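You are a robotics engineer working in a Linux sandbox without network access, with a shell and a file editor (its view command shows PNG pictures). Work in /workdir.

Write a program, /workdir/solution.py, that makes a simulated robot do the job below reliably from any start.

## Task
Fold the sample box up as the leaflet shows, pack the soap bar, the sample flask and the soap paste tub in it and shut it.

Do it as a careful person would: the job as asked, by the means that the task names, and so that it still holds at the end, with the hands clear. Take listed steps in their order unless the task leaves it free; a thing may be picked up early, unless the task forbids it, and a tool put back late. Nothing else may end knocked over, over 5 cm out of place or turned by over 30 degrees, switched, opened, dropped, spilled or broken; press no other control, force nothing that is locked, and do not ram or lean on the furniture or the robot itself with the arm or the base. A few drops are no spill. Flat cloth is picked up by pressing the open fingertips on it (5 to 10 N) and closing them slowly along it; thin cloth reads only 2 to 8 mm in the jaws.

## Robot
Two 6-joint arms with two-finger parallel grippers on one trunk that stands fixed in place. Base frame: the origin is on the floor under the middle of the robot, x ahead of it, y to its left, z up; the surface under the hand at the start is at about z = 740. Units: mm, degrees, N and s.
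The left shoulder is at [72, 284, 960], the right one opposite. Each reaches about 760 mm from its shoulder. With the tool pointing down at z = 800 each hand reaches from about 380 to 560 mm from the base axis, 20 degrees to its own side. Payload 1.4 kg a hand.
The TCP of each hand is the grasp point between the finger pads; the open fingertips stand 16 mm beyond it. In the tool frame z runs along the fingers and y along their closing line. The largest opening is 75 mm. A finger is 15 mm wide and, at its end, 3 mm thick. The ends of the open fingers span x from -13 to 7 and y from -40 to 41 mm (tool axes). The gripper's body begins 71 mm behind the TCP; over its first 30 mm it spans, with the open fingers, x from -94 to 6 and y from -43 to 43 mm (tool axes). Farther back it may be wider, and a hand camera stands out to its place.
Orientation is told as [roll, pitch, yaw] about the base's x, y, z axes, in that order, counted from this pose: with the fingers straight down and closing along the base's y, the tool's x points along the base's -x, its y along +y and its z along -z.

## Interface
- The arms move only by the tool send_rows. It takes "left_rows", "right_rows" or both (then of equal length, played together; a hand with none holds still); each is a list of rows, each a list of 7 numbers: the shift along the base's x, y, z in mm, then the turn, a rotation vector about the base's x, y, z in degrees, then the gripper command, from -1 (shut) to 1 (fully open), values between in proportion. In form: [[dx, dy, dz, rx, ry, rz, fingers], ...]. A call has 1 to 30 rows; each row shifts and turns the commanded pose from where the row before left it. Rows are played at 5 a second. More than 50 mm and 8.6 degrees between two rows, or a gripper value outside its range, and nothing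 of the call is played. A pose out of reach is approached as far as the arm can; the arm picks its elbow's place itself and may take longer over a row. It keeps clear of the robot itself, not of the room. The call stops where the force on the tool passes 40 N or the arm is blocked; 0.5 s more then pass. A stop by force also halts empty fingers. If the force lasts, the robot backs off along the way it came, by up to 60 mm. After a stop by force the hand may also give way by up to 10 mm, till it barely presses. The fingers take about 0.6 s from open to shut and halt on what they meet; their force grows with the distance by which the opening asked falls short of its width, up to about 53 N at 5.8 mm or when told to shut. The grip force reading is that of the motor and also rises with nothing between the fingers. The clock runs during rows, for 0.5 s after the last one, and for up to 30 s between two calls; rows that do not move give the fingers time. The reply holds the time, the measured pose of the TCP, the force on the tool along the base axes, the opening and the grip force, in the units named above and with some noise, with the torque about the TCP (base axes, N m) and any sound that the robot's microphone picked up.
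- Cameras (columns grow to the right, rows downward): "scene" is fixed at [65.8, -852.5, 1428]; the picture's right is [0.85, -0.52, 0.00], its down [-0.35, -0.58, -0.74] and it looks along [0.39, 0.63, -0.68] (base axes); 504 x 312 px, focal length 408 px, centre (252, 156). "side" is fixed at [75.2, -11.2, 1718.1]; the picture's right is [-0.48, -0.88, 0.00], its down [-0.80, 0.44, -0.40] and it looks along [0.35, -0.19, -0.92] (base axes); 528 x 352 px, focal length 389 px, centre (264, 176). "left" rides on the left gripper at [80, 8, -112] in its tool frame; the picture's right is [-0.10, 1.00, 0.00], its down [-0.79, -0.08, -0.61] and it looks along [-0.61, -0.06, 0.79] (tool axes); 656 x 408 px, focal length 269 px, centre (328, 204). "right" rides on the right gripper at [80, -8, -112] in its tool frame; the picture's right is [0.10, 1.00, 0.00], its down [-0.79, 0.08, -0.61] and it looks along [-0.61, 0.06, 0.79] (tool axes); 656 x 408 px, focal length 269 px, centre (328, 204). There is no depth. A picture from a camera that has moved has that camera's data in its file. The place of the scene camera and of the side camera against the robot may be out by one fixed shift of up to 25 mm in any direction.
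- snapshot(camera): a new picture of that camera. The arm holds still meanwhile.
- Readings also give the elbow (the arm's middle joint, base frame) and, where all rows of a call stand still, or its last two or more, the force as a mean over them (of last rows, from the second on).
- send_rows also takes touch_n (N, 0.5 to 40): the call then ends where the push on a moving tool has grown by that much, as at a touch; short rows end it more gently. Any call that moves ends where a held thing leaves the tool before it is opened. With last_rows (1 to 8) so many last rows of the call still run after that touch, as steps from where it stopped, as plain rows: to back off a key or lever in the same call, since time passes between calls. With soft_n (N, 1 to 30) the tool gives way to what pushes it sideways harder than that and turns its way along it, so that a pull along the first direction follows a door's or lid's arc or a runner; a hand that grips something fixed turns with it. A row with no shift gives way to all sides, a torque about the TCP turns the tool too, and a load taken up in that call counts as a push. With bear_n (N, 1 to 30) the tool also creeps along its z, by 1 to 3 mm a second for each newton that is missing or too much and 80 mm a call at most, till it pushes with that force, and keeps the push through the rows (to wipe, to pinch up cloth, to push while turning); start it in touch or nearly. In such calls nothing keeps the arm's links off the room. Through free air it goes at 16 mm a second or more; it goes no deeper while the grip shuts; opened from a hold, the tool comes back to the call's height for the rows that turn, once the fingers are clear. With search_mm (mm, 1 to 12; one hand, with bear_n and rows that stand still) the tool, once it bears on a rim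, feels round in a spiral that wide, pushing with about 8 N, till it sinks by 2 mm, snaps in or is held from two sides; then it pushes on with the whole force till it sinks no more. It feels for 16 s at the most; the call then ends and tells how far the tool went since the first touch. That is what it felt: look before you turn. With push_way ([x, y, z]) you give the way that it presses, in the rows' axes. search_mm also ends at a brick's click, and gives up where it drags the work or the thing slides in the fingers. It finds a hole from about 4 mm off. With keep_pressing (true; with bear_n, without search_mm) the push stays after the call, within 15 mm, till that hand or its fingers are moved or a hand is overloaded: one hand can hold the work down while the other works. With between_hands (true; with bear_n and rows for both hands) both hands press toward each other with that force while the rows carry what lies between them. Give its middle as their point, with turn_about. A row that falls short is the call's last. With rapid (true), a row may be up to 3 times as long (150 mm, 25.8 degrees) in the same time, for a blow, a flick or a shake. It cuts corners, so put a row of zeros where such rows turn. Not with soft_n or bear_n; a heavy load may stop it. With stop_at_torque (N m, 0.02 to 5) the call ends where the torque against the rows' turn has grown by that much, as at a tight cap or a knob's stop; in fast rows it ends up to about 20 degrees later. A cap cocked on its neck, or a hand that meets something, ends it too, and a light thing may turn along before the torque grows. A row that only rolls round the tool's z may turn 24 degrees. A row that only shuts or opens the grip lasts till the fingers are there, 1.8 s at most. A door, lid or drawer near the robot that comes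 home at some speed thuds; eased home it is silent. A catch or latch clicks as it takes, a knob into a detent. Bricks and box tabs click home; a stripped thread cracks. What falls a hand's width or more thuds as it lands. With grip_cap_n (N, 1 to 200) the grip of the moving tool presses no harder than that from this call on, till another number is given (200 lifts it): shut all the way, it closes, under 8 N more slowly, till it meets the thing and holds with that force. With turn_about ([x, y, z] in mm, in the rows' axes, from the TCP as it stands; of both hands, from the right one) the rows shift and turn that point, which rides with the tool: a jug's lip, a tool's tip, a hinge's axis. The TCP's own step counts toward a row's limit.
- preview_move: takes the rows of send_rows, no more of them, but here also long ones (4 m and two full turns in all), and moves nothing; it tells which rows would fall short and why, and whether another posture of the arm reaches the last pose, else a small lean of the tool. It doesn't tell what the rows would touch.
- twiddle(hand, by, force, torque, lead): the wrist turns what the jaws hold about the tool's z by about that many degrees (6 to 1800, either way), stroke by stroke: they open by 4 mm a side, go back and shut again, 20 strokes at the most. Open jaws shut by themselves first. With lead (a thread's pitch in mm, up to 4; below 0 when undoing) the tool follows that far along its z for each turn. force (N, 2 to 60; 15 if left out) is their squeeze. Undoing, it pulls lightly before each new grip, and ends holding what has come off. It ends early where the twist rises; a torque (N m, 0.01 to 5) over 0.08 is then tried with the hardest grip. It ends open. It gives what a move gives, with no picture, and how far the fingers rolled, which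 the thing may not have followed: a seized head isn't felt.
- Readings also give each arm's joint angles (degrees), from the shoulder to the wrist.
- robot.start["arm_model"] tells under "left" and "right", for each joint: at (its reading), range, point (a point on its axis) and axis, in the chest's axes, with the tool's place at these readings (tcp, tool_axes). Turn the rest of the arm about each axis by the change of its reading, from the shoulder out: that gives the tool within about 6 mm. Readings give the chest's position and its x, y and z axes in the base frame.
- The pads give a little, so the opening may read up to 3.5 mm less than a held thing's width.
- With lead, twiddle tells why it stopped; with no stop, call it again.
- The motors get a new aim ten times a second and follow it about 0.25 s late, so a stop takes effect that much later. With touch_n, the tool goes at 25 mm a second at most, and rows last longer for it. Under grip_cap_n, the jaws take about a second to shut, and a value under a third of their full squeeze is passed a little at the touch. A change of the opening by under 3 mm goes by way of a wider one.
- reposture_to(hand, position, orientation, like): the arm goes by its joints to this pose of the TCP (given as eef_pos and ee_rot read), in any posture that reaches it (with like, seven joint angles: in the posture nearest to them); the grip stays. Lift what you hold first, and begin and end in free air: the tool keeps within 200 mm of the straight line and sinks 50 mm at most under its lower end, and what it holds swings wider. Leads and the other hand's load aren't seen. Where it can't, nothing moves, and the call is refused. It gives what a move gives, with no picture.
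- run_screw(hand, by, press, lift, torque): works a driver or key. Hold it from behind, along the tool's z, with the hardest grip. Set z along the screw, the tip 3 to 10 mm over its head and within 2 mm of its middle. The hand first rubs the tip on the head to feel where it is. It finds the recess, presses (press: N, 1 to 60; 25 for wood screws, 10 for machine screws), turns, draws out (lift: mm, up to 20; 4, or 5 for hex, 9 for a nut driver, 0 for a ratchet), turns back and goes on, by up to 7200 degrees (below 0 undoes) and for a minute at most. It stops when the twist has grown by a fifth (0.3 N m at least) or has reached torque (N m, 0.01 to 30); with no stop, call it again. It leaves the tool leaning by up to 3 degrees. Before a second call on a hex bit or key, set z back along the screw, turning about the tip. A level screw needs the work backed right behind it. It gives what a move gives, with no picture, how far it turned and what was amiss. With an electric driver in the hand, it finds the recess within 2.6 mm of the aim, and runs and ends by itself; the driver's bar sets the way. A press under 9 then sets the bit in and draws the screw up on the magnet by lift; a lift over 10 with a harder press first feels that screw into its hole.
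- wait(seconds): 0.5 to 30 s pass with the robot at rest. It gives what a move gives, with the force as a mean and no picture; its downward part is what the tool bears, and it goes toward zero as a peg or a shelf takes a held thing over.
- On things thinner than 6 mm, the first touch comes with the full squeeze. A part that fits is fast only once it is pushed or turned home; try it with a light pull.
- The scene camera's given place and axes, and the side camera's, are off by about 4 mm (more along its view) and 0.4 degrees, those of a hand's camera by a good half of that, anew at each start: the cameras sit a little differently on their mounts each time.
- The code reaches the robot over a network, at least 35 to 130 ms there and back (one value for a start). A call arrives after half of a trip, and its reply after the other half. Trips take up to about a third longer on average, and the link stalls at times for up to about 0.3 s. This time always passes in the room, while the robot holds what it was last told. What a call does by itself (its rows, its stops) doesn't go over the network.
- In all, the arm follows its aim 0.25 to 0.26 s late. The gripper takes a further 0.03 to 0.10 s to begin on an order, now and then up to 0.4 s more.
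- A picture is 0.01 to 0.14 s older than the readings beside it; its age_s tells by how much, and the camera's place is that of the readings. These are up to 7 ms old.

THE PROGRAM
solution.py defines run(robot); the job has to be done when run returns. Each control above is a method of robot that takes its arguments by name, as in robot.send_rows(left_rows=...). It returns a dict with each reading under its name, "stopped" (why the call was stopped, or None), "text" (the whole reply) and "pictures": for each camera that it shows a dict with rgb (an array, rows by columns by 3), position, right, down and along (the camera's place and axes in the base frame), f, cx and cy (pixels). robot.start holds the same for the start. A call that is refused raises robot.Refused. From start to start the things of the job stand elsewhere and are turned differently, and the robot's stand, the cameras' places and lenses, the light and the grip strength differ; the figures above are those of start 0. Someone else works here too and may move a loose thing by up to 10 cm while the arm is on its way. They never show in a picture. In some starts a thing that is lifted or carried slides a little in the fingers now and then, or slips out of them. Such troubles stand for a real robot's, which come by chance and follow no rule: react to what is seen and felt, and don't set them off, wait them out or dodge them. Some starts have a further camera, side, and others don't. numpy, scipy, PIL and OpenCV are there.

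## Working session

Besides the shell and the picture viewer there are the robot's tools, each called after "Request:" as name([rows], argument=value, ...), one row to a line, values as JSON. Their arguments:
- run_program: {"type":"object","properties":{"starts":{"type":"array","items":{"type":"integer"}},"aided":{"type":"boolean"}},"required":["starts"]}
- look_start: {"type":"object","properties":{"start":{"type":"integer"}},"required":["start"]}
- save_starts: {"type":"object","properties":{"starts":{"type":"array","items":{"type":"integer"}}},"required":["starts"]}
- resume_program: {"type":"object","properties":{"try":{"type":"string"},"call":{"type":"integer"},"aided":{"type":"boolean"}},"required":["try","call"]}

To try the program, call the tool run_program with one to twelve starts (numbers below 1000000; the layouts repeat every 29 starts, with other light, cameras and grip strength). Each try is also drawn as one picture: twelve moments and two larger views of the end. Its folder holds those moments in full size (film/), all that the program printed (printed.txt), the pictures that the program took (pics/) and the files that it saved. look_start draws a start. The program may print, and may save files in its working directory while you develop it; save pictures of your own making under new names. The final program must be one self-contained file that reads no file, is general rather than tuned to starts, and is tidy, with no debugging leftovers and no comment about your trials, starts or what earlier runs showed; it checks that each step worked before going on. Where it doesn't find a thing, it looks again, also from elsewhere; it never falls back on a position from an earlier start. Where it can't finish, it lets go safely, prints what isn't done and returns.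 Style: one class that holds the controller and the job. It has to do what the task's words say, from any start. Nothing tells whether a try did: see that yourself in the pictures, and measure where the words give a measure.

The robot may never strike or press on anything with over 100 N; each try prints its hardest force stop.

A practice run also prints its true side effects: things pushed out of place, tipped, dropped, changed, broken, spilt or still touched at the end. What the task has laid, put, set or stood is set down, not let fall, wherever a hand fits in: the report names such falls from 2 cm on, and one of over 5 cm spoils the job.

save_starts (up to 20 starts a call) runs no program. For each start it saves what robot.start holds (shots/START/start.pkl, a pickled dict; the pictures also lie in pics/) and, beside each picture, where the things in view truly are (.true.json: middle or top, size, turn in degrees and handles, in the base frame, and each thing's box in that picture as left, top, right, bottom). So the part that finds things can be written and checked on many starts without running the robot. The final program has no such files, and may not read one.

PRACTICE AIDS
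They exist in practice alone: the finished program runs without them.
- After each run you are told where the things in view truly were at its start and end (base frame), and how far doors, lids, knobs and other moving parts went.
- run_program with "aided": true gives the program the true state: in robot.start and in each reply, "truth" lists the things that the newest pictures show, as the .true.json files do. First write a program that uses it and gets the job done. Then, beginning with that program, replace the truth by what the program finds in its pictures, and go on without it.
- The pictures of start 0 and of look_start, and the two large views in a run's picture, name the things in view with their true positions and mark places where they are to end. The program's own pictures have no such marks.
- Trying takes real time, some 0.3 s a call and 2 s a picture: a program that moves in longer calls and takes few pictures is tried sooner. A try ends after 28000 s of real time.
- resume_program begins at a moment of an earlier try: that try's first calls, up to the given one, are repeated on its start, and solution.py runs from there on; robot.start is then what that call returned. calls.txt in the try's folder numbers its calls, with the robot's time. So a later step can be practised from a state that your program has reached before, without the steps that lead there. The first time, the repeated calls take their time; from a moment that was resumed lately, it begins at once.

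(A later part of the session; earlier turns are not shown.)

```bash
cd /workdir && cp -r src dev/src_ctx12a && cat src/08_class.py src/10_motion.py src/20_calib.py
```

```text
class BoxPacker:
    """The controller of both arms and the job that they do."""

    def __init__(self, robot):
        self.robot = robot
        self.reading = robot.start
        self.box = None
        self.sightings = []
        self.angles = dict.fromkeys(PANELS, 0.0)
        self.room = []
        self.items = {}
        self.overbent = {}
        self.clicks = 0
        self.creased = self.locked = self.in_view = False
        self.handled, self.fallen = set(), set()
        self.whites = {}
        self.scene_shift = np.zeros(3)
        self.variant = 0
        self.tries, self.failures = Counter(), Counter()
        self.arms = {}
        for hand in HANDS:
            side = SIGN[hand]
            right = unit((-0.0975 * side, 0.9952, 0))
            down = unit(np.cross((-0.6091, -0.0597 * side, 0.7908), right))
            q = self.read_joints(hand)
            self.arms[hand] = SimpleNamespace(
                sent=self.read_pose(hand), aim=q, width=self.reading[hand + "_width"], way=np.zeros(6),
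                trim=np.zeros(6), push=np.zeros(6), last=q, play=np.zeros(6), error=np.zeros(22), stand=np.eye(4), load=np.zeros((0, 3)), misses=[],
                mount=frame(np.c_[right, down, np.cross(right, down)], (79.6, 7.8 * side, -112.1 - TIP)))

    # ---- the arms

    def read_pose(self, hand):
        rotation = Rotation.from_euler("xyz", self.reading[hand + "_ee_rot"], degrees=True).as_matrix()
        return frame(rotation, self.reading[hand + "_eef_pos"]) @ DOWN

    def read_joints(self, hand):
        return joints_for(hand, self.read_pose(hand) @ shift(0, 0, TIP))

    @staticmethod
    def error_terms(hand, q, play):
        """How an arm's zero errors, give under weight and play enter its true joint angles."""
        load = weight_torque(hand, q) - (0, 9, 5, 0, 0, 0)
        return np.c_[np.eye(6), np.diag(load)[:, 1:5], -np.diag(play)]

    def true_joints(self, hand):
        arm, q = self.arms[hand], self.read_joints(hand)
        return q + self.error_terms(hand, q, arm.play) @ arm.error[:16]

    def tip(self, hand):
        """Where the fingertips truly are."""
        return self.pose_at(hand, self.true_joints(hand))

    def aim(self, hand):
        """Where the fingertips were last sent."""
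        return self.pose_at(hand, self.arms[hand].aim)

    def pose_at(self, hand, q):
        return self.arms[hand].stand @ forward(hand, q)

    def joints(self, hand, pose):
        return joints_for(hand, inverse(self.arms[hand].stand) @ pose)

    def row(self, hand, q, width, push):
        """The row that brings the true joints to q, leading each joint by its friction."""
        arm = self.arms[hand]
        arm.way = np.clip(arm.way + (q - arm.aim) / 0.2, -1, 1)
        arm.trim = arm.trim * np.exp(-np.abs(q - arm.aim) / 3)
        arm.aim, arm.width, arm.push = q, width, push
        weight = weight_torque(hand, q)
        lead = lead_for(hand, q, push[:3], push[3:])[0] + (FRICTION + LOAD_FRICTION * weight) * arm.way - SAG * weight + arm.trim
        motor = q - self.error_terms(hand, q - arm.error[:6], arm.way) @ arm.error[:16] + lead
        motor = np.clip(motor, JOINT_RANGE[:, 0] + (1, 1, 18, 1, 1, 1), JOINT_RANGE[:, 1] - 1)
        pose = forward(hand, motor) @ shift(0, 0, -TIP)
        step = gap(arm.sent, pose)
        step /= max(1, np.linalg.norm(step[:3]) / 49.5, np.linalg.norm(step[3:]) / 8.5)
        arm.sent = nudge(arm.sent, step)
        return [*map(float, step), float(np.clip(width / 37.5 - 1, -1, 1))]

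    def play(self, tracks, **options):
        """Plays lists of (joints, opening), one entry a row, for one hand or both together."""
        count = max(map(len, tracks.values()))
        for first in range(0, count, 30):
            rows = {hand + "_rows": [self.row(hand, *track[min(i, len(track) - 1)])
                                     for i in range(first, min(first + 30, count))]
                    for hand, track in tracks.items()}
            self.note(self.robot.send_rows(**rows, **options))
            if self.reading["stopped"] or "hand out of reach" in self.reading["text"]:
                self.recover(tracks)
                return False
        return True

    def recover(self, halted):
        """Gives both arms a known command again after a stop; a hand that held still presses on as before."""
        for hand, arm in self.arms.items():
            arm.sent = self.read_pose(hand)
            try:
                self.note(self.robot.reposture_to(hand=hand, position=list(self.reading[hand + "_eef_pos"]),
                                                  orientation=list(self.reading[hand + "_ee_rot"])))
            except self.robot.Refused:
                pass
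        for hand, arm in self.arms.items():
            push, arm.push = arm.push, np.zeros(6)
            arm.aim, arm.way = self.true_joints(hand), np.zeros(6)
            if hand not in halted and push[:3].any():
                self.bear(hand, push[:3])

    def note(self, reading):
        self.reading = reading
        self.clicks += sum(line.count("click") for line in reading["text"].splitlines() if "heard" in line)
        for hand, arm in self.arms.items():
            q = self.read_joints(hand)
            moved = np.abs(q - arm.last) > 0.15
            arm.play = np.clip(arm.play + moved * (q - arm.last) / 0.2, -1, 1)
            arm.last = np.where(moved, q, arm.last)

    def track(self, hand, poses, width=None, speed=60, push=(0, 0, 0), at=FREE):
        """Rows along straight lines through fingertip poses, at a speed in mm a second.

        The push (N, at a place in the tool's axes) builds up evenly on the way.
        """
        arm = self.arms[hand]
        width, push = arm.width if width is None else width, np.r_[push, at]
        poses = [self.aim(hand), *poses]
        steps = [gap(a, b) for a, b in zip(poses, poses[1:])]
        times = np.cumsum([0] + [max(np.linalg.norm(s[:3]) * 5 / speed, np.linalg.norm(s[3:]) / min(6, speed / 8), 1e-3)
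                                 for s in steps])
        count = np.ceil(max(times[-1], np.linalg.norm((push - arm.push)[:3]) / 4))
        rows = []
        for part in np.arange(1, count + 1) / count:
            i = min(np.searchsorted(times, part * times[-1]) - 1, len(steps) - 1)
            pose = nudge(poses[i], steps[i] * (part * times[-1] - times[i]) / (times[i + 1] - times[i]))
            rows.append((self.joints(hand, pose), width, arm.push + part * (push - arm.push)))
        return rows

    def move(self, hand, *poses, width=None, speed=60, push=(0, 0, 0), at=FREE, **options):
        return self.play({hand: self.track(hand, poses or [self.aim(hand)], width, speed, push, at)}, **options)

    def bear(self, hand, push, at=FREE):
        """Builds a push up on the spot by short steps, or a gentler one where so long a lead counts as a blocked arm."""
        push = push * lead_for(hand, self.arms[hand].aim, push, at)[1]
        return any(all(self.move(hand, push=part * most * push, at=at) for part in (0.45, 0.65, 0.78, 0.9, 1)) for most in (1, 0.75))

    def swing(self, hand, stops, width):
        """Takes an arm through sets of joint angles by turning all joints evenly."""
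        arm, rows = self.arms[hand], []
        for start, end in zip([arm.aim, *stops], stops):
            fine = forward(hand, np.linspace(start, end, 6))
            steps = np.array([gap(a, b) for a, b in zip(fine, fine[1:])])
            count = 5 * max(np.linalg.norm(steps[:, :3], axis=1).max() / 32, np.linalg.norm(steps[:, 3:], axis=1).max() / 7.5)
            rows += [*np.linspace(start, end, int(count) + 2)[1:], end]
        return self.play({hand: [(q, width, np.zeros(6)) for q in rows]})

    def grip(self, hand, width, **options):
        self.play({hand: [(self.arms[hand].aim, width, self.arms[hand].push)]}, **options)

    def settle(self, hand, within=1.0, tries=3):
        """Trims the command, in free air, till the fingertips rest on their aim."""
        arm = self.arms[hand]
        for _ in range(tries):
            if np.linalg.norm(gap(self.tip(hand), self.aim(hand))[:3]) < within:
                break
            miss = arm.aim - self.true_joints(hand)
            back = miss * np.sign(arm.way) < -0.1
            arm.trim = np.where(back, -0.15 * np.sign(miss), np.clip(arm.trim + 0.8 * miss, -3, 3))
            arm.way = np.where(np.abs(miss) > 0.1, np.sign(miss), arm.way)
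            self.play({hand: [(arm.aim, arm.width, arm.push)] * 2})

    # ---- the cameras

    def look(self, camera):
        """A new picture, with the camera's pose as well as it is known."""
        view = dict(self.robot.snapshot(camera=camera)["pictures"][camera])
        if camera in HANDS:
            view["pose"] = self.tip(camera) @ self.arms[camera].mount
        else:
            view["pose"] = frame(np.c_[view["right"], view["down"], view["along"]], view["position"] + self.scene_shift)
        self.balance(camera, view)
        find_edges(view, self.own_parts(camera, view))
        return view

    def balance(self, camera, view):
        """Evens out a picture's colours by those of the card, since the light may change at any time."""
        image = view["rgb"].astype(np.float32)
        white = self.whites.get(camera, np.median(image[image.min(2) >= np.percentile(image.min(2), 80)], 0) + 1)
        if self.box is not None:
            colours = sample(image, project(view, view["pose"], face_points(self.box_state())), 0)
            colours = colours[is_card(colours * 210 / white)]
            if len(colours) > 30:
                white = self.whites[camera] = np.median(colours / colours[:, 1:2], 0) * np.percentile(colours[:, 1], 80)
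        view["image"] = np.float32(image * 170 / white)

    def own_parts(self, camera, view):
        """Where a camera sees the robot's arms."""
        mask = np.zeros(view["rgb"].shape[:2], np.uint8)
        for hand, arm in self.arms.items():
            width = self.reading[hand + "_width"]
            if hand == camera:
                mask |= finger_mask(view, arm.mount, width)
                continue
            centres, radii = arm_balls(hand, self.true_joints(hand), width)
            centres = carry(inverse(view["pose"]) @ arm.stand, centres)
            for centre, radius in zip(centres, radii):
                if centre[2] > 2 * radius:
                    cv2.fillConvexPoly(mask, np.int32(project(view, np.eye(4), centre + (radius + 3) * COMPASS)), 1)
        return mask

    def find_mount(self, hand, views):
        """Finds how a camera sits on its hand from the silhouettes of the open fingers."""
        shade = np.log(np.max([view["rgb"].max(2) for view in views], 0).astype(np.float32) + 5)
        ends = [(a * (1, side, 1), b * (1, side, 1), side) for side in (1, -1) for a, b in zip(FINGER, FINGER[1:])]
        points = np.array([a + (b - a) * t - TIP * EZ for a, b, _ in ends for t in np.linspace(0.2, 0.8, 6)])
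        ways = np.repeat([unit(b - a) * side for a, b, side in ends], 6, 0)
        mount = self.arms[hand].mount

        def pixels(step, where=points):
            return project(views[0], nudge(mount, step), where)

        normals = unit(pixels(np.zeros(6), points + ways) - pixels(np.zeros(6)))[:, ::-1] * (-1, 1)
        trials = np.c_[np.mgrid[-8:9, -7:8, -8:9].reshape(3, -1).T, np.zeros((17 * 15 * 17, 3))]
        spots = project(views[0], mount, points - trials[:, None, :3])
        contrast = sample(shade, spots + 2 * normals, 0) - sample(shade, spots - 2 * normals, 0)
        step = trials[np.clip(contrast, -0.4, 0.4).sum(1).argmax()]
        across = np.arange(-3, 3.1, 0.5)
        for _ in range(3):
            values = np.exp(sample(shade, pixels(step)[:, None] + across[:, None] * normals[:, None], 0))
            rise = np.clip(np.diff(values), 1e-3, None) ** 2
            found = pixels(step) + normals * (rise @ (across[1:] - 0.25) / rise.sum(1))[:, None]
            trust = np.clip((values[:, -1] / values[:, 0] - 1.2) * 2, 0, 1)
            step = least_squares(lambda s: np.r_[trust * ((pixels(s) - found) * normals).sum(1), s / (3, 3, 3, .1, .1, .1)],
                                 step, loss="soft_l1", f_scale=0.5).x
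        self.arms[hand].mount = nudge(mount, step)

    @staticmethod
    def card_edges(view):
        """Pixels where pale card borders on the green mat, with normals toward the mat."""
        image = cv2.GaussianBlur(view["image"], (0, 0), 0.7)
        red = image[..., 0]
        slope = np.dstack([cv2.Sobel(red, -1, 1, 0), cv2.Sobel(red, -1, 0, 1)]) / 8
        steep = np.linalg.norm(slope, axis=2)
        rows, columns = np.nonzero(steep > 4)
        pixels, normals = np.c_[columns, rows][:32000].astype(float), -unit(slope[rows, columns])[:32000]
        before, here, after = sample(steep, pixels + np.array([-1, 0, 1])[:, None, None] * normals)
        inner, outer = sample(image, pixels + np.array([-3.5, 4.5])[:, None, None] * normals)
        keep = ((here >= before) & (here > after) & (inner[:, 0] > 1.35 * outer[:, 0]) & (inner.max(1) < 1.3 * inner.min(1))
                & (outer[:, 1] * inner[:, 0] > 1.17 * outer[:, 0] * inner[:, 1])
                & (outer[:, 1] * inner[:, 2] > 1.05 * outer[:, 2] * inner[:, 1]))
        peak = 0.5 * (before - after)[keep] / (before - 2 * here + after)[keep]
        return pixels[keep] + peak[:, None] * normals[keep], normals[keep]

    def fit_blank(self, view, guess, reach):
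        """A camera's pose against the flat blank, searched within a reach (mm) of the guess.

        Gives the pose, its information matrix and the length of the outline that was seen.
        """
        pixels, normals = self.card_edges(view)
        if len(pixels) < 60:
            return guess, np.zeros((6, 6)), 0
        pixels, normals = pixels[::len(pixels) // 900 + 1], normals[::len(pixels) // 900 + 1]
        points, outward = outline_points(1.5).swapaxes(0, 1)
        tree = cKDTree(np.c_[points[:, :2], 25 * outward[:, :2]])

        def laid(camera):
            spots = unproject(view, camera, pixels, CARD)[:, :2]
            along = unproject(view, camera, pixels + normals[:, ::-1] * (1, -1), CARD)[:, :2] - spots
            return spots, unit(along)[:, ::-1] * (1, -1)

        def refine(camera, gates):
            for gate in gates:
                spots, ways = laid(camera)
                nearest = tree.query(np.c_[spots, 25 * ways])[1]
                close = ((np.linalg.norm(spots - points[nearest, :2], axis=1) < gate)
                         & ((ways * outward[nearest, :2]).sum(1) > 0.9))
                if close.sum() < 30:
                    return camera, np.zeros((6, 6)), 0
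                edge, out = points[nearest[close]], outward[nearest[close]]
                edge[:, 2] -= 0.8 * CARD * (((camera[:3, 3] - edge) * out).sum(1) > 0)
                across = unit(project(view, camera, edge + np.cross(EZ, out)) - project(view, camera, edge))[:, ::-1] * (1, -1)

                def misfit(step):
                    moved = nudge(camera, step)
                    return np.r_[((project(view, moved, edge) - pixels[close]) * across).sum(1),
                                 gap(guess, moved) * gate / (60, 60, 60, 15, 15, 15)]

                result = least_squares(misfit, np.zeros(6), loss="cauchy", f_scale=gate / 3, max_nfev=8)
                camera = nudge(camera, result.x)
            seen = 6 * len(np.unique(nearest[close][np.abs(result.fun[:-6]) < 1] // 4))
            return camera, result.jac[:-6].T @ result.jac[:-6] * 300 / close.sum(), seen

        spots, ways = (part[::4] for part in laid(guess))
        centre = np.r_[np.median(spots, 0), 0]
        offsets = np.mgrid[-reach:reach + 1:6, -reach:reach + 1:6].reshape(2, -1).T
        starts = []
        for yaw in np.arange(-(reach // 18), reach // 18 + 1) * 3:
            spin = shift(*centre) @ turn(EZ, yaw) @ shift(*-centre)
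            trial = spots @ spin[:2, :2].T + spin[:2, 3] + offsets[:, None]
            facing = np.broadcast_to(25 * ways @ spin[:2, :2].T, trial.shape)
            cost = np.minimum(tree.query(np.dstack([trial, facing]), distance_upper_bound=16)[0], 16).mean(1)
            starts.append((cost.min(), shift(*offsets[cost.argmin()], 0) @ spin @ guess))
        starts = [guess] + [pose for _, pose in sorted(starts, key=lambda start: start[0])[:3]]
        return max((refine(pose, (22, 14, 9, 5, 3, 2)) for pose in starts), key=lambda fit: fit[2])

    def sight_blank(self, hand, view, reach):
        """Adds a hand camera's sight of the flat blank to the calibration."""
        arm, q = self.arms[hand], self.read_joints(hand)
        camera, information, seen = self.fit_blank(view, inverse(self.box) @ self.tip(hand) @ arm.mount, reach)
        if seen > 250:
            spread = np.linalg.inv(information + 1e-6 * np.eye(6)) + np.diag([0.7, 0.7, 0.7, 0.15, 0.15, 0.15]) ** 2
            self.sightings.append(SimpleNamespace(hand=hand, q=q, terms=self.error_terms(hand, q, arm.play), camera=camera, view=view,
                                                  read=forward(hand, q)[:3, 3], weight=np.linalg.cholesky(np.linalg.inv(spread)).T))
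            self.calibrate()

    def calibrate(self):
        """Fits both arms' errors (joints, then stand) and the blank's place to all sightings."""
        usual = np.r_[np.zeros(6), 0.1, 0.1, 0.5, 0.5, 0.2, 0.13, 0.04, 0.04, 0.12, 0.08, np.zeros(6)]
        scatter = np.r_[0.6, 1.5, 1.5, 3, 2, 2, 0.1, 0.15, 0.3, 0.3, np.full(6, 0.05), 15, 15, 10, 0.5, 0.7, 0.5]
        middle = np.array([350.0, 0, 800])
        start = np.concatenate([self.arms[hand].error for hand in HANDS] + [self.box_state()[:3]])

        def stand(error):
            return nudge(shift(*middle), error[16:]) @ shift(*-middle)

        def misfit(x):
            errors = dict(zip(HANDS, x[:44].reshape(2, 22)))
            parts = [(errors[hand] - usual) / scatter for hand in HANDS]
            for s in self.sightings:
                tip = stand(errors[s.hand]) @ forward(s.hand, s.q + s.terms @ errors[s.hand][:16])
                camera = inverse(on_table(*x[44:])) @ tip @ self.arms[s.hand].mount
                parts += [s.weight @ gap(s.camera, camera), (tip[:3, 3] - s.read) / 15]
            return np.concatenate([*parts, (x - start)[44:] / 100])

        x = least_squares(misfit, start, loss="soft_l1", f_scale=2, max_nfev=10, x_scale="jac").x
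        for hand, error in zip(HANDS, x[:44].reshape(2, 22)):
            arm, before = self.arms[hand], self.true_joints(hand)
            arm.error, arm.stand = error, stand(error)
            arm.aim = arm.aim + self.true_joints(hand) - before
        self.box = on_table(*x[44:])

    def circle_blank(self, hand):
        """Shows the blank to a hand's camera in postures as unlike as can be."""
        ways = self.ways_for(hand, view_stroke((0, -10, 0), (220, 280)), self.box)
        ways, rim = [way for way in ways if way.cost < ways[0].cost + 1.6], outline_points(10)[:, 0]
        rim = rim[carry(inverse(self.table) @ self.box, rim)[:, 0] > MAT[:, 0].min()]
        sights = [self.in_sight(hand, way.q, rim).sum() for way in ways]
        ways, used = [way for way, sight in zip(ways, sights) if sight >= min(14, np.median(sights))], []
        way = max(ways, key=lambda way: way.grip[2, 3] - 40 * way.cost, default=None)
        for _ in ways[:6]:
            self.travel(hand, way.q[0])
            view = self.look(hand)
            if not used:
                self.find_mount(hand, [view, self.robot.start["pictures"][hand]])
            self.sight_blank(hand, view, 18 if any(s.hand == hand for s in self.sightings) else 54)
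            used.append(way.q[0])
            way = max(ways, key=lambda way: np.linalg.norm((way.q - used) * (1, 1, 1, 1, 1.5, 0.7), axis=1).min())
        self.travel(hand, REST)

    def survey(self):
        """Finds the table and the blank, and calibrates both arms and the fixed camera on the blank while it lies still."""
        first = self.look("scene")
        self.room = furniture(on_table(*find_table([first])), 35)
        for hand in HANDS:
            self.travel(hand, REST, 75)
        scenes = [first, self.look("scene")]
        self.table = on_table(*find_table(scenes))
        self.room = furniture(self.table, 35)
        for _ in range(3):
            place = find_blank(scenes[-1:], self.table)
            self.box, self.sightings = on_table(*place), []
            before, _, seen = self.fit_blank(scenes[-1], inverse(self.box) @ first["pose"], 18)
            for hand in HANDS:
                self.circle_blank(hand)
            scenes.append(self.look("scene"))
            camera, _, still_seen = self.fit_blank(scenes[-1], before, 18)
            drift = np.subtract(*(project(first, pose, np.array([-150 * EY, 250 * EY])) for pose in (before, camera)))
            still = still_seen > 150 if seen > 250 else np.abs(find_blank(scenes[-1:], self.table) - place).max() < 15
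            if still and len(self.sightings) > 5 and np.linalg.norm(drift) < 4:
                break
        self.scene_shift = carry(self.box, 70 * EY) - carry(first["pose"] @ inverse(camera), 70 * EY)
        for view in scenes:
            view["pose"] = shift(*self.scene_shift) @ view["pose"]
        views = [dict(sighting.view, pose=self.box @ sighting.camera) for sighting in self.sightings] + scenes
        self.table = on_table(*find_table(views))
        self.room = furniture(self.table, 10)
        for view in scenes:
            self.spot_samples(view)
        for name in SAMPLES:
            if name not in self.items:
                with suppress(InterruptedError):
                    self.find_sample(name)
```

```bash
cd /workdir && cat src/25_track.py src/30_plan.py
```

```text
    # ---- keeping track

    def in_sight(self, hand, q, points, blocks=()):
        """How well a hand's camera sees points of the box, past its fingers, the robot's body and some blocks."""
        view, cameras = self.robot.start["pictures"][hand], self.pose_at(hand, q) @ self.arms[hand].mount
        points, eyes = carry(self.box, points), cameras[:, None, :3, 3]
        x, y, z = np.moveaxis(carry(inverse(cameras), points), -1, 0)
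        past = points + (eyes - points) * (800 - points[:, 2:]) / (eyes - points)[..., 2:]
        seen = ((np.abs(x) * view["f"] < 0.92 * view["cx"] * z) & (np.abs(y) * view["f"] < 0.9 * view["cy"] * z)
                & (y < 0.9 * np.maximum(np.abs(x) - 0.3 * z, 0) - 0.16 * z) & (np.minimum(past, 2 * past - points)[..., 0] > 165))
        rays = np.linspace(eyes[:, 0], points.mean(0), 40, axis=1)
        seen = seen * np.interp(clearance((rays, 0), blocks), (3, 20), (0.1, 1))[..., None]
        return seen * np.interp(z, (150, 400), (1, 0.6)) * np.interp(unit(eyes - points)[..., 2], (0.4, 0.85), (0.3, 1))

    def view_of(self, points, weights, distances, least=0, blocks=()):
        """The picture of the hand that can see most of some points of the box, and which of them it shows."""
        stroke, choices = view_stroke(np.average(points, 0, weights), distances), []
        for hand in HANDS:
            if ways := self.ways_for(hand, stroke, self.box):
                sights = self.in_sight(hand, np.array([way.q[0] for way in ways]), points, blocks)
                choices += [(sight @ weights * (1 - way.cost / 15), way, sight) for way, sight in zip(ways, sights)]
        worth, way, sight = max(choices, key=lambda choice: choice[0], default=(0, None, None))
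        if worth <= least:
            return [], False
        self.travel(way.hand, way.q[0], 75)
        view = self.look(way.hand)
        self.travel(way.hand, REST)
        return [view], sight > 0

    def box_state(self):
        return np.r_[self.box[:2, 3], heading(self.box), list(self.angles.values())]

    def track_box(self, views, margins):
        """Fits the box to views, seeking it farther off where need be; gives how sure the fit is."""
        fixed = FRONT + SIDES if self.locked else ()
        margins, fits = {name: margins[name] for name in PANELS if name in margins and name not in fixed}, []
        for reach in (20, 112):
            if not fits or fits[0][1] < 0.6:
                fits.append(fit_box(views, self.box_state(), margins, reach))
        state, sure = max(fits, key=lambda fit: fit[1] + 0.15 * (fit is fits[0]))
        self.in_view = sure > 0.35
        if self.in_view:
            self.put_box(on_table(*state[:3]))
            self.angles.update({name: angle for name, angle in zip(PANELS, state[3:]) if name not in fixed})
        return sure

    def observe(self, focus=()):
        """Finds where the box and the samples are and how the panels stand, most closely those in focus."""
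        self.handled.update(focus)
        for wanted in (0.75, 0.5, 0):
            views, margins = [self.look("scene")], dict.fromkeys(focus, 12)
            self.track_box(views, dict.fromkeys(focus, 40))
            before, points = self.box, self.card_points()
            weights = np.repeat([1 / len(PANELS) + (name in focus) / max(len(focus), 1) for name in PANELS], len(points) // len(PANELS))
            for least in (0, 0.13 * weights.sum()):
                view, shown = self.view_of(points, weights, (200, 260, 320), least)
                views, weights = views + view, np.where(shown, 0.05, 1) * weights
            sure = self.track_box(views, {name: 40 for name in SIDES + EARS + LID[2:] if name in self.handled} | margins)
            if sure > wanted and np.linalg.norm(gap(before, self.box)) < 40:
                break
            focus = (*focus, "front wall", "back wall")
        for view in views:
            self.spot_samples(view)

    def sight_sample(self, name, view):
        """A sample's pose as a view shows it, and the share of its silhouette that bears this out.

        Where only a part of it shows, and that within its known outline, the known pose stands.
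        """
        patches = sample_patches(name, view, self.table)
        fits = [fit_sample(name, view, patch) for patch in patches]
        fits += [(self.items[name], 0.5) for patch in patches if name in self.items and lies_within(name, view, patch, self.items[name])]
        pose, share = max(fits, key=lambda fit: fit[1], default=(np.eye(4), 0))
        turned = heading(inverse(pose) @ self.items.get(name, pose))
        if name != "soap paste tub":
            turned = 0 if name == "sample flask" and share > 0.8 else 180 * round(turned / 180)
        return pose @ turn(EZ, turned), share

    def spot_samples(self, view):
        """Notes the samples that a view shows for the first time, or clearly in another place."""
        for name in SAMPLES:
            pose, share = self.sight_sample(name, view)
            moved = np.linalg.norm(gap(self.items.get(name, np.eye(4)), pose) * (1, 1, 0, 1, 1, 1))
            if share > 0.5 and moved > (np.linalg.norm((view["pose"] - pose)[:3, 3]) / 60 if share > 0.8 else 40):
                self.items[name] = pose

    def track_sample(self, name, view):
        pose, share = self.sight_sample(name, view)
        if share > 0.35:
            self.items[name] = pose
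        return share > 0.35

    def check_sample(self, name, view):
        """Sets a sample's place right across the line of sight; it must still be near where it was."""
        pose, share = self.sight_sample(name, view)
        step, ray = gap(self.items[name], pose), unit((pose - view["pose"])[:3, 3])
        step[:3] -= ray * (step[:3] @ ray)
        pixels = project(view, view["pose"], carry(self.items[name], 0.8 * sample_corners(name)))
        sight = np.linspace(view["pose"][:3, 3], self.items[name][:3, 3], 30), 3
        in_view = clearance(sight, self.room + self.loose_blocks(self.box, SAMPLES)) > 0
        if share > 0.2 and np.linalg.norm(step) < 14:
            self.items[name] = nudge(self.items[name], step * (1, 1, 0, 1, 1, 1))
        elif in_view and sample(np.float32(sample_mask(name, view) | (view["covered"] > 0)), pixels, 1).mean() < 0.6:
            self.spot_samples(view)
            raise InterruptedError("it is not where it was")

    def find_sample(self, name):
        """Looks closely at a sample where it was last seen, then all over the mat."""
        x, y = grid((-330, -130), (-300, -100, -450, 150, 380))
        spots = [self.lying(name)[:3, 3]] if name in self.items else []
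        for spot in spots + list(carry(inverse(self.box) @ self.table, np.c_[x, y, 0 * x])):
            for _ in range(2):
                blocks = furniture(self.table, 0) + self.loose_blocks(self.box, SAMPLES)
                views, _ = self.view_of(spot + 55 * COMPASS + 15 * EZ, np.ones(len(COMPASS)), (170, 220, 280, 340), 0, blocks)
                for view in views:
                    self.spot_samples(view)
                if not views or not self.track_sample(name, views[0]):
                    break
                if np.linalg.norm(spot - (spot := self.lying(name)[:3, 3])) < 40:
                    return
        raise InterruptedError(f"the {name} is not to be seen")

    # ---- planning

    def crease(self, name):
        """A crease's frame in the box, as the panels now stand."""
        return folded(self.angles)[PANELS[name][0]] @ flat_crease(name)

    def edge(self, name):
        """The middle of a panel's far edge, in the box."""
        return carry(self.crease(name) @ turn(EX, self.angles[name]), PANELS[name][4] * EY)

    def loose_blocks(self, box, but=(), over=12):
        """The raised panels and the samples, as blocks."""
        poses, blocks = folded(self.angles), []
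        for name, (_, _, _, half, width) in PANELS.items():
            pose = poses[name] @ flat_crease(name)
            if name not in but and max(pose[2, 3], carry(pose, width * EY)[2]) > over:
                blocks.append((box @ pose, (-half, 0, -CARD / 2), (half, width, CARD / 2)))
        for name, pose in self.items.items():
            if name not in but:
                blocks.append(sample_block(name, box @ inverse(self.box) @ pose if self.is_inside(name) else pose))
        return blocks

    def room_left(self, balls, blocks):
        """Room between an arm and the robot's body, the furniture and some more blocks."""
        return np.minimum(clearance(balls, BODY + self.room + blocks), (balls[0][..., 2] - balls[1]).min(-1) - TABLE)

    def ways_for(self, hand, stroke, box):
        """The ways in which a hand can do a stroke, the best first."""
        poses = box @ stroke.bases[:, None, None] @ stroke.keys @ stroke.grips
        q = self.joints(hand, poses)
        free = leeway(q).min(-1) * (np.abs(np.diff(q, axis=-2)).max((-1, -2), initial=0) < 110)
        base, grip = np.nonzero(free > 2)
        if not len(base):
            return []
        q, poses = q[base, grip], poses[base, grip]
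        pushing = np.any(stroke.pushes, 1)
        lead, share = lead_for(hand, q[:, pushing], carry(box @ stroke.bases[base] * (1, 1, 1, 0), stroke.pushes[pushing]))
        every = np.concatenate([q, q[:, pushing] + lead], 1)
        free = np.minimum(free[base, grip], leeway(every).min(-1) + 3)
        centres, radii = arm_balls(hand, every, np.r_[stroke.widths, stroke.widths[pushing]])
        inside = (inverse(self.table) @ poses)[..., 0, 3] - MAT[:, 0].min() - stroke.widths / 2 - 6
        blocks = self.loose_blocks(box, stroke.touches) + [(box @ pose, low, high) for pose, low, high in stroke.shuns]
        room = np.min([self.room_left((centres[:, :len(pushing)], radii), blocks).min(-1),
                       clearance((centres, radii), BODY).min(-1) + 4,
                       clearance(tip_balls(poses, stroke.widths), self.room + self.loose_blocks(box, (*PANELS, *stroke.touches))).min(-1) * 2 + 8,
                       inside.min(-1, where=stroke.pushes[:, 2] < -9, initial=99)], 0)
        cost = (stroke.base_costs[base] + stroke.grip_costs[grip] + 4 * (1 - share).sum(-1)
                + tightness(free - 2, 13) + tightness(room - 1, 19)
                + sum(1.5 * (np.abs(q - miss)[..., :5].max(-1).min(-1) < 20) for miss in self.arms[hand].misses)
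                + 0.35 * np.sin(self.variant * np.array([2.4 * base + SIGN[hand], 1.7 * grip])).sum(0))
        shared = np.r_[stroke.shared, stroke.shared[pushing]]
        large = centres[:, shared][:, :, radii > 7].reshape(len(q), -1, 3).astype(np.float32)
        sizes = np.tile(radii[radii > 7], shared.sum()).astype(np.float32)
        return [SimpleNamespace(hand=hand, base=stroke.bases[base[i]], grip=stroke.grips[grip[i], 0], cost=cost[i], q=q[i],
                                keys=stroke.keys @ stroke.grips[grip[i]] @ inverse(stroke.grips[grip[i], 0]), balls=(large[i], sizes))
                for i in np.argsort(cost) if cost[i] < 99]

    def plan(self, stroke, box, second=None, under=99):
        """The best way to do a stroke; with a second stroke, the other hand's way to do that is its hold."""
        if clearance((carry(box, stroke.sweep), 0), BODY + self.room) < 4:
            return None
        best = None
        for hand in HANDS:
            ways = [way for way in self.ways_for(hand, stroke, box) if way.cost < under]
            if ways and not second:
                best, under = ways[0], ways[0].cost
            holds = self.ways_for(OTHER[hand], second, box) if ways and second else []
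            for way in ways[:4] + ways[4:40:4]:
                for first in range(0, len(holds), 30):
                    some = holds[first:first + 30]
                    if way.cost + some[0].cost >= under:
                        break
                    apart = ball_distance((np.array([hold.balls[0] for hold in some]), some[0].balls[1]), way.balls)
                    costs = way.cost + np.array([hold.cost for hold in some]) + tightness(apart - 22, 40)
                    if costs.min() < under:
                        under = costs.min()
                        best = SimpleNamespace(**{**vars(way), "cost": under, "hold": some[costs.argmin()]})
        return best

    def card_points(self, names=PANELS, changes=()):
        """Points along the edges of panels, in the box, as they now stand or with some angles changed."""
        poses = folded(self.angles | dict(changes))
        x, y = grid((-1, -0.5, 0, 0.5, 1), (0.4, 1))
        return np.concatenate([carry(poses[name] @ flat_crease(name), np.c_[x, y, 0 * x] * (*PANELS[name][3:], 0)) for name in names])

    def box_routes(self):
        """Routes along which the box can be slid, the shortest first; a sample in the way makes a route longer."""
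        x, y, yaw = grid(range(-375, -170, 20), range(-330, 250, 30), range(-180, 180, 10))
        boxes = self.table @ shift(x, y, 0) @ turn(EZ, yaw)
        blocks = [BODY[1], (np.eye(4), (-60, -460, TABLE + 57), (180, 460, 1100))] + self.room
        support = carry(inverse(self.table) @ boxes, [(0, 0, 0), (0, 70, 0)])[..., 0] - MAT[:, 0].min() > (70, 34)
        boxes = np.array([self.box, *boxes[(clearance((carry(boxes, self.card_points()), 0), blocks) > 4) & support.all(-1)]])
        samples = self.loose_blocks(self.box, (*PANELS, *filter(self.is_inside, self.items)))
        tolls = sum((clearance((carry(boxes, self.card_points()), 0), [block]) < 8 for block in samples), np.full(len(boxes), 0.5))
        tree = cKDTree(np.c_[carry(boxes, 70 * EY), 180 * boxes[:, :2, 0]])
        lengths, before = dijkstra(tree.sparse_distance_matrix(tree, 62).multiply(tolls).tocsr(), indices=0, return_predecessors=True)
        routes = {0: []}
        for i in np.argsort(lengths, kind="stable")[1:np.isfinite(lengths).sum()]:
            routes[i] = routes[before[i]] + [boxes[i]]
            yield routes[i]

    def travel(self, hand, goal, width=None):
        """Takes an arm to joint angles on a way round all that is known to be there."""
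        arm, other = self.arms[hand], self.arms[OTHER[hand]]
        width, opening = (arm.width, self.reading[hand + "_width"]) if width is None else (width, width)
        blocks = self.loose_blocks(self.box) if self.box is not None else []
        others = arm_balls(OTHER[hand], other.aim, other.width)

        def room(q):
            """The room to each thing that is there."""
            tip = forward(hand, q)
            (centres, radii), (ends, sizes) = arm_balls(hand, q, opening), tip_balls(tip, opening)
            centres = carry(arm.stand, np.concatenate([centres, ends, carry(tip, arm.load)], -2))
            balls = centres, np.r_[radii, sizes + 4, np.full(len(arm.load), 22)]
            return np.stack([ball_distance(balls, others) - 10, (centres[..., 2] - balls[1]).min(-1) - TABLE,
                             *(clearance(balls, [block]) for block in BODY + self.room + blocks)], -1)

        def lack(starts, ends):
            """By how much the room on each straight way falls short of what is wanted."""
            q = np.linspace(*np.broadcast_arrays(starts, ends), 20)
            spare = np.min([room(end) - 3 + np.abs(q - end).max(-1, keepdims=True) / 3 for end in (arm.aim, goal)], 0)
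            return np.maximum(np.minimum(spare, 22) - room(q), 0).max((0, -1))

        stops = [*detour(hand, arm.aim, goal, lack), goal] if lack(arm.aim, goal) > 0.5 else [goal]
        return self.swing(hand, stops, width)
```

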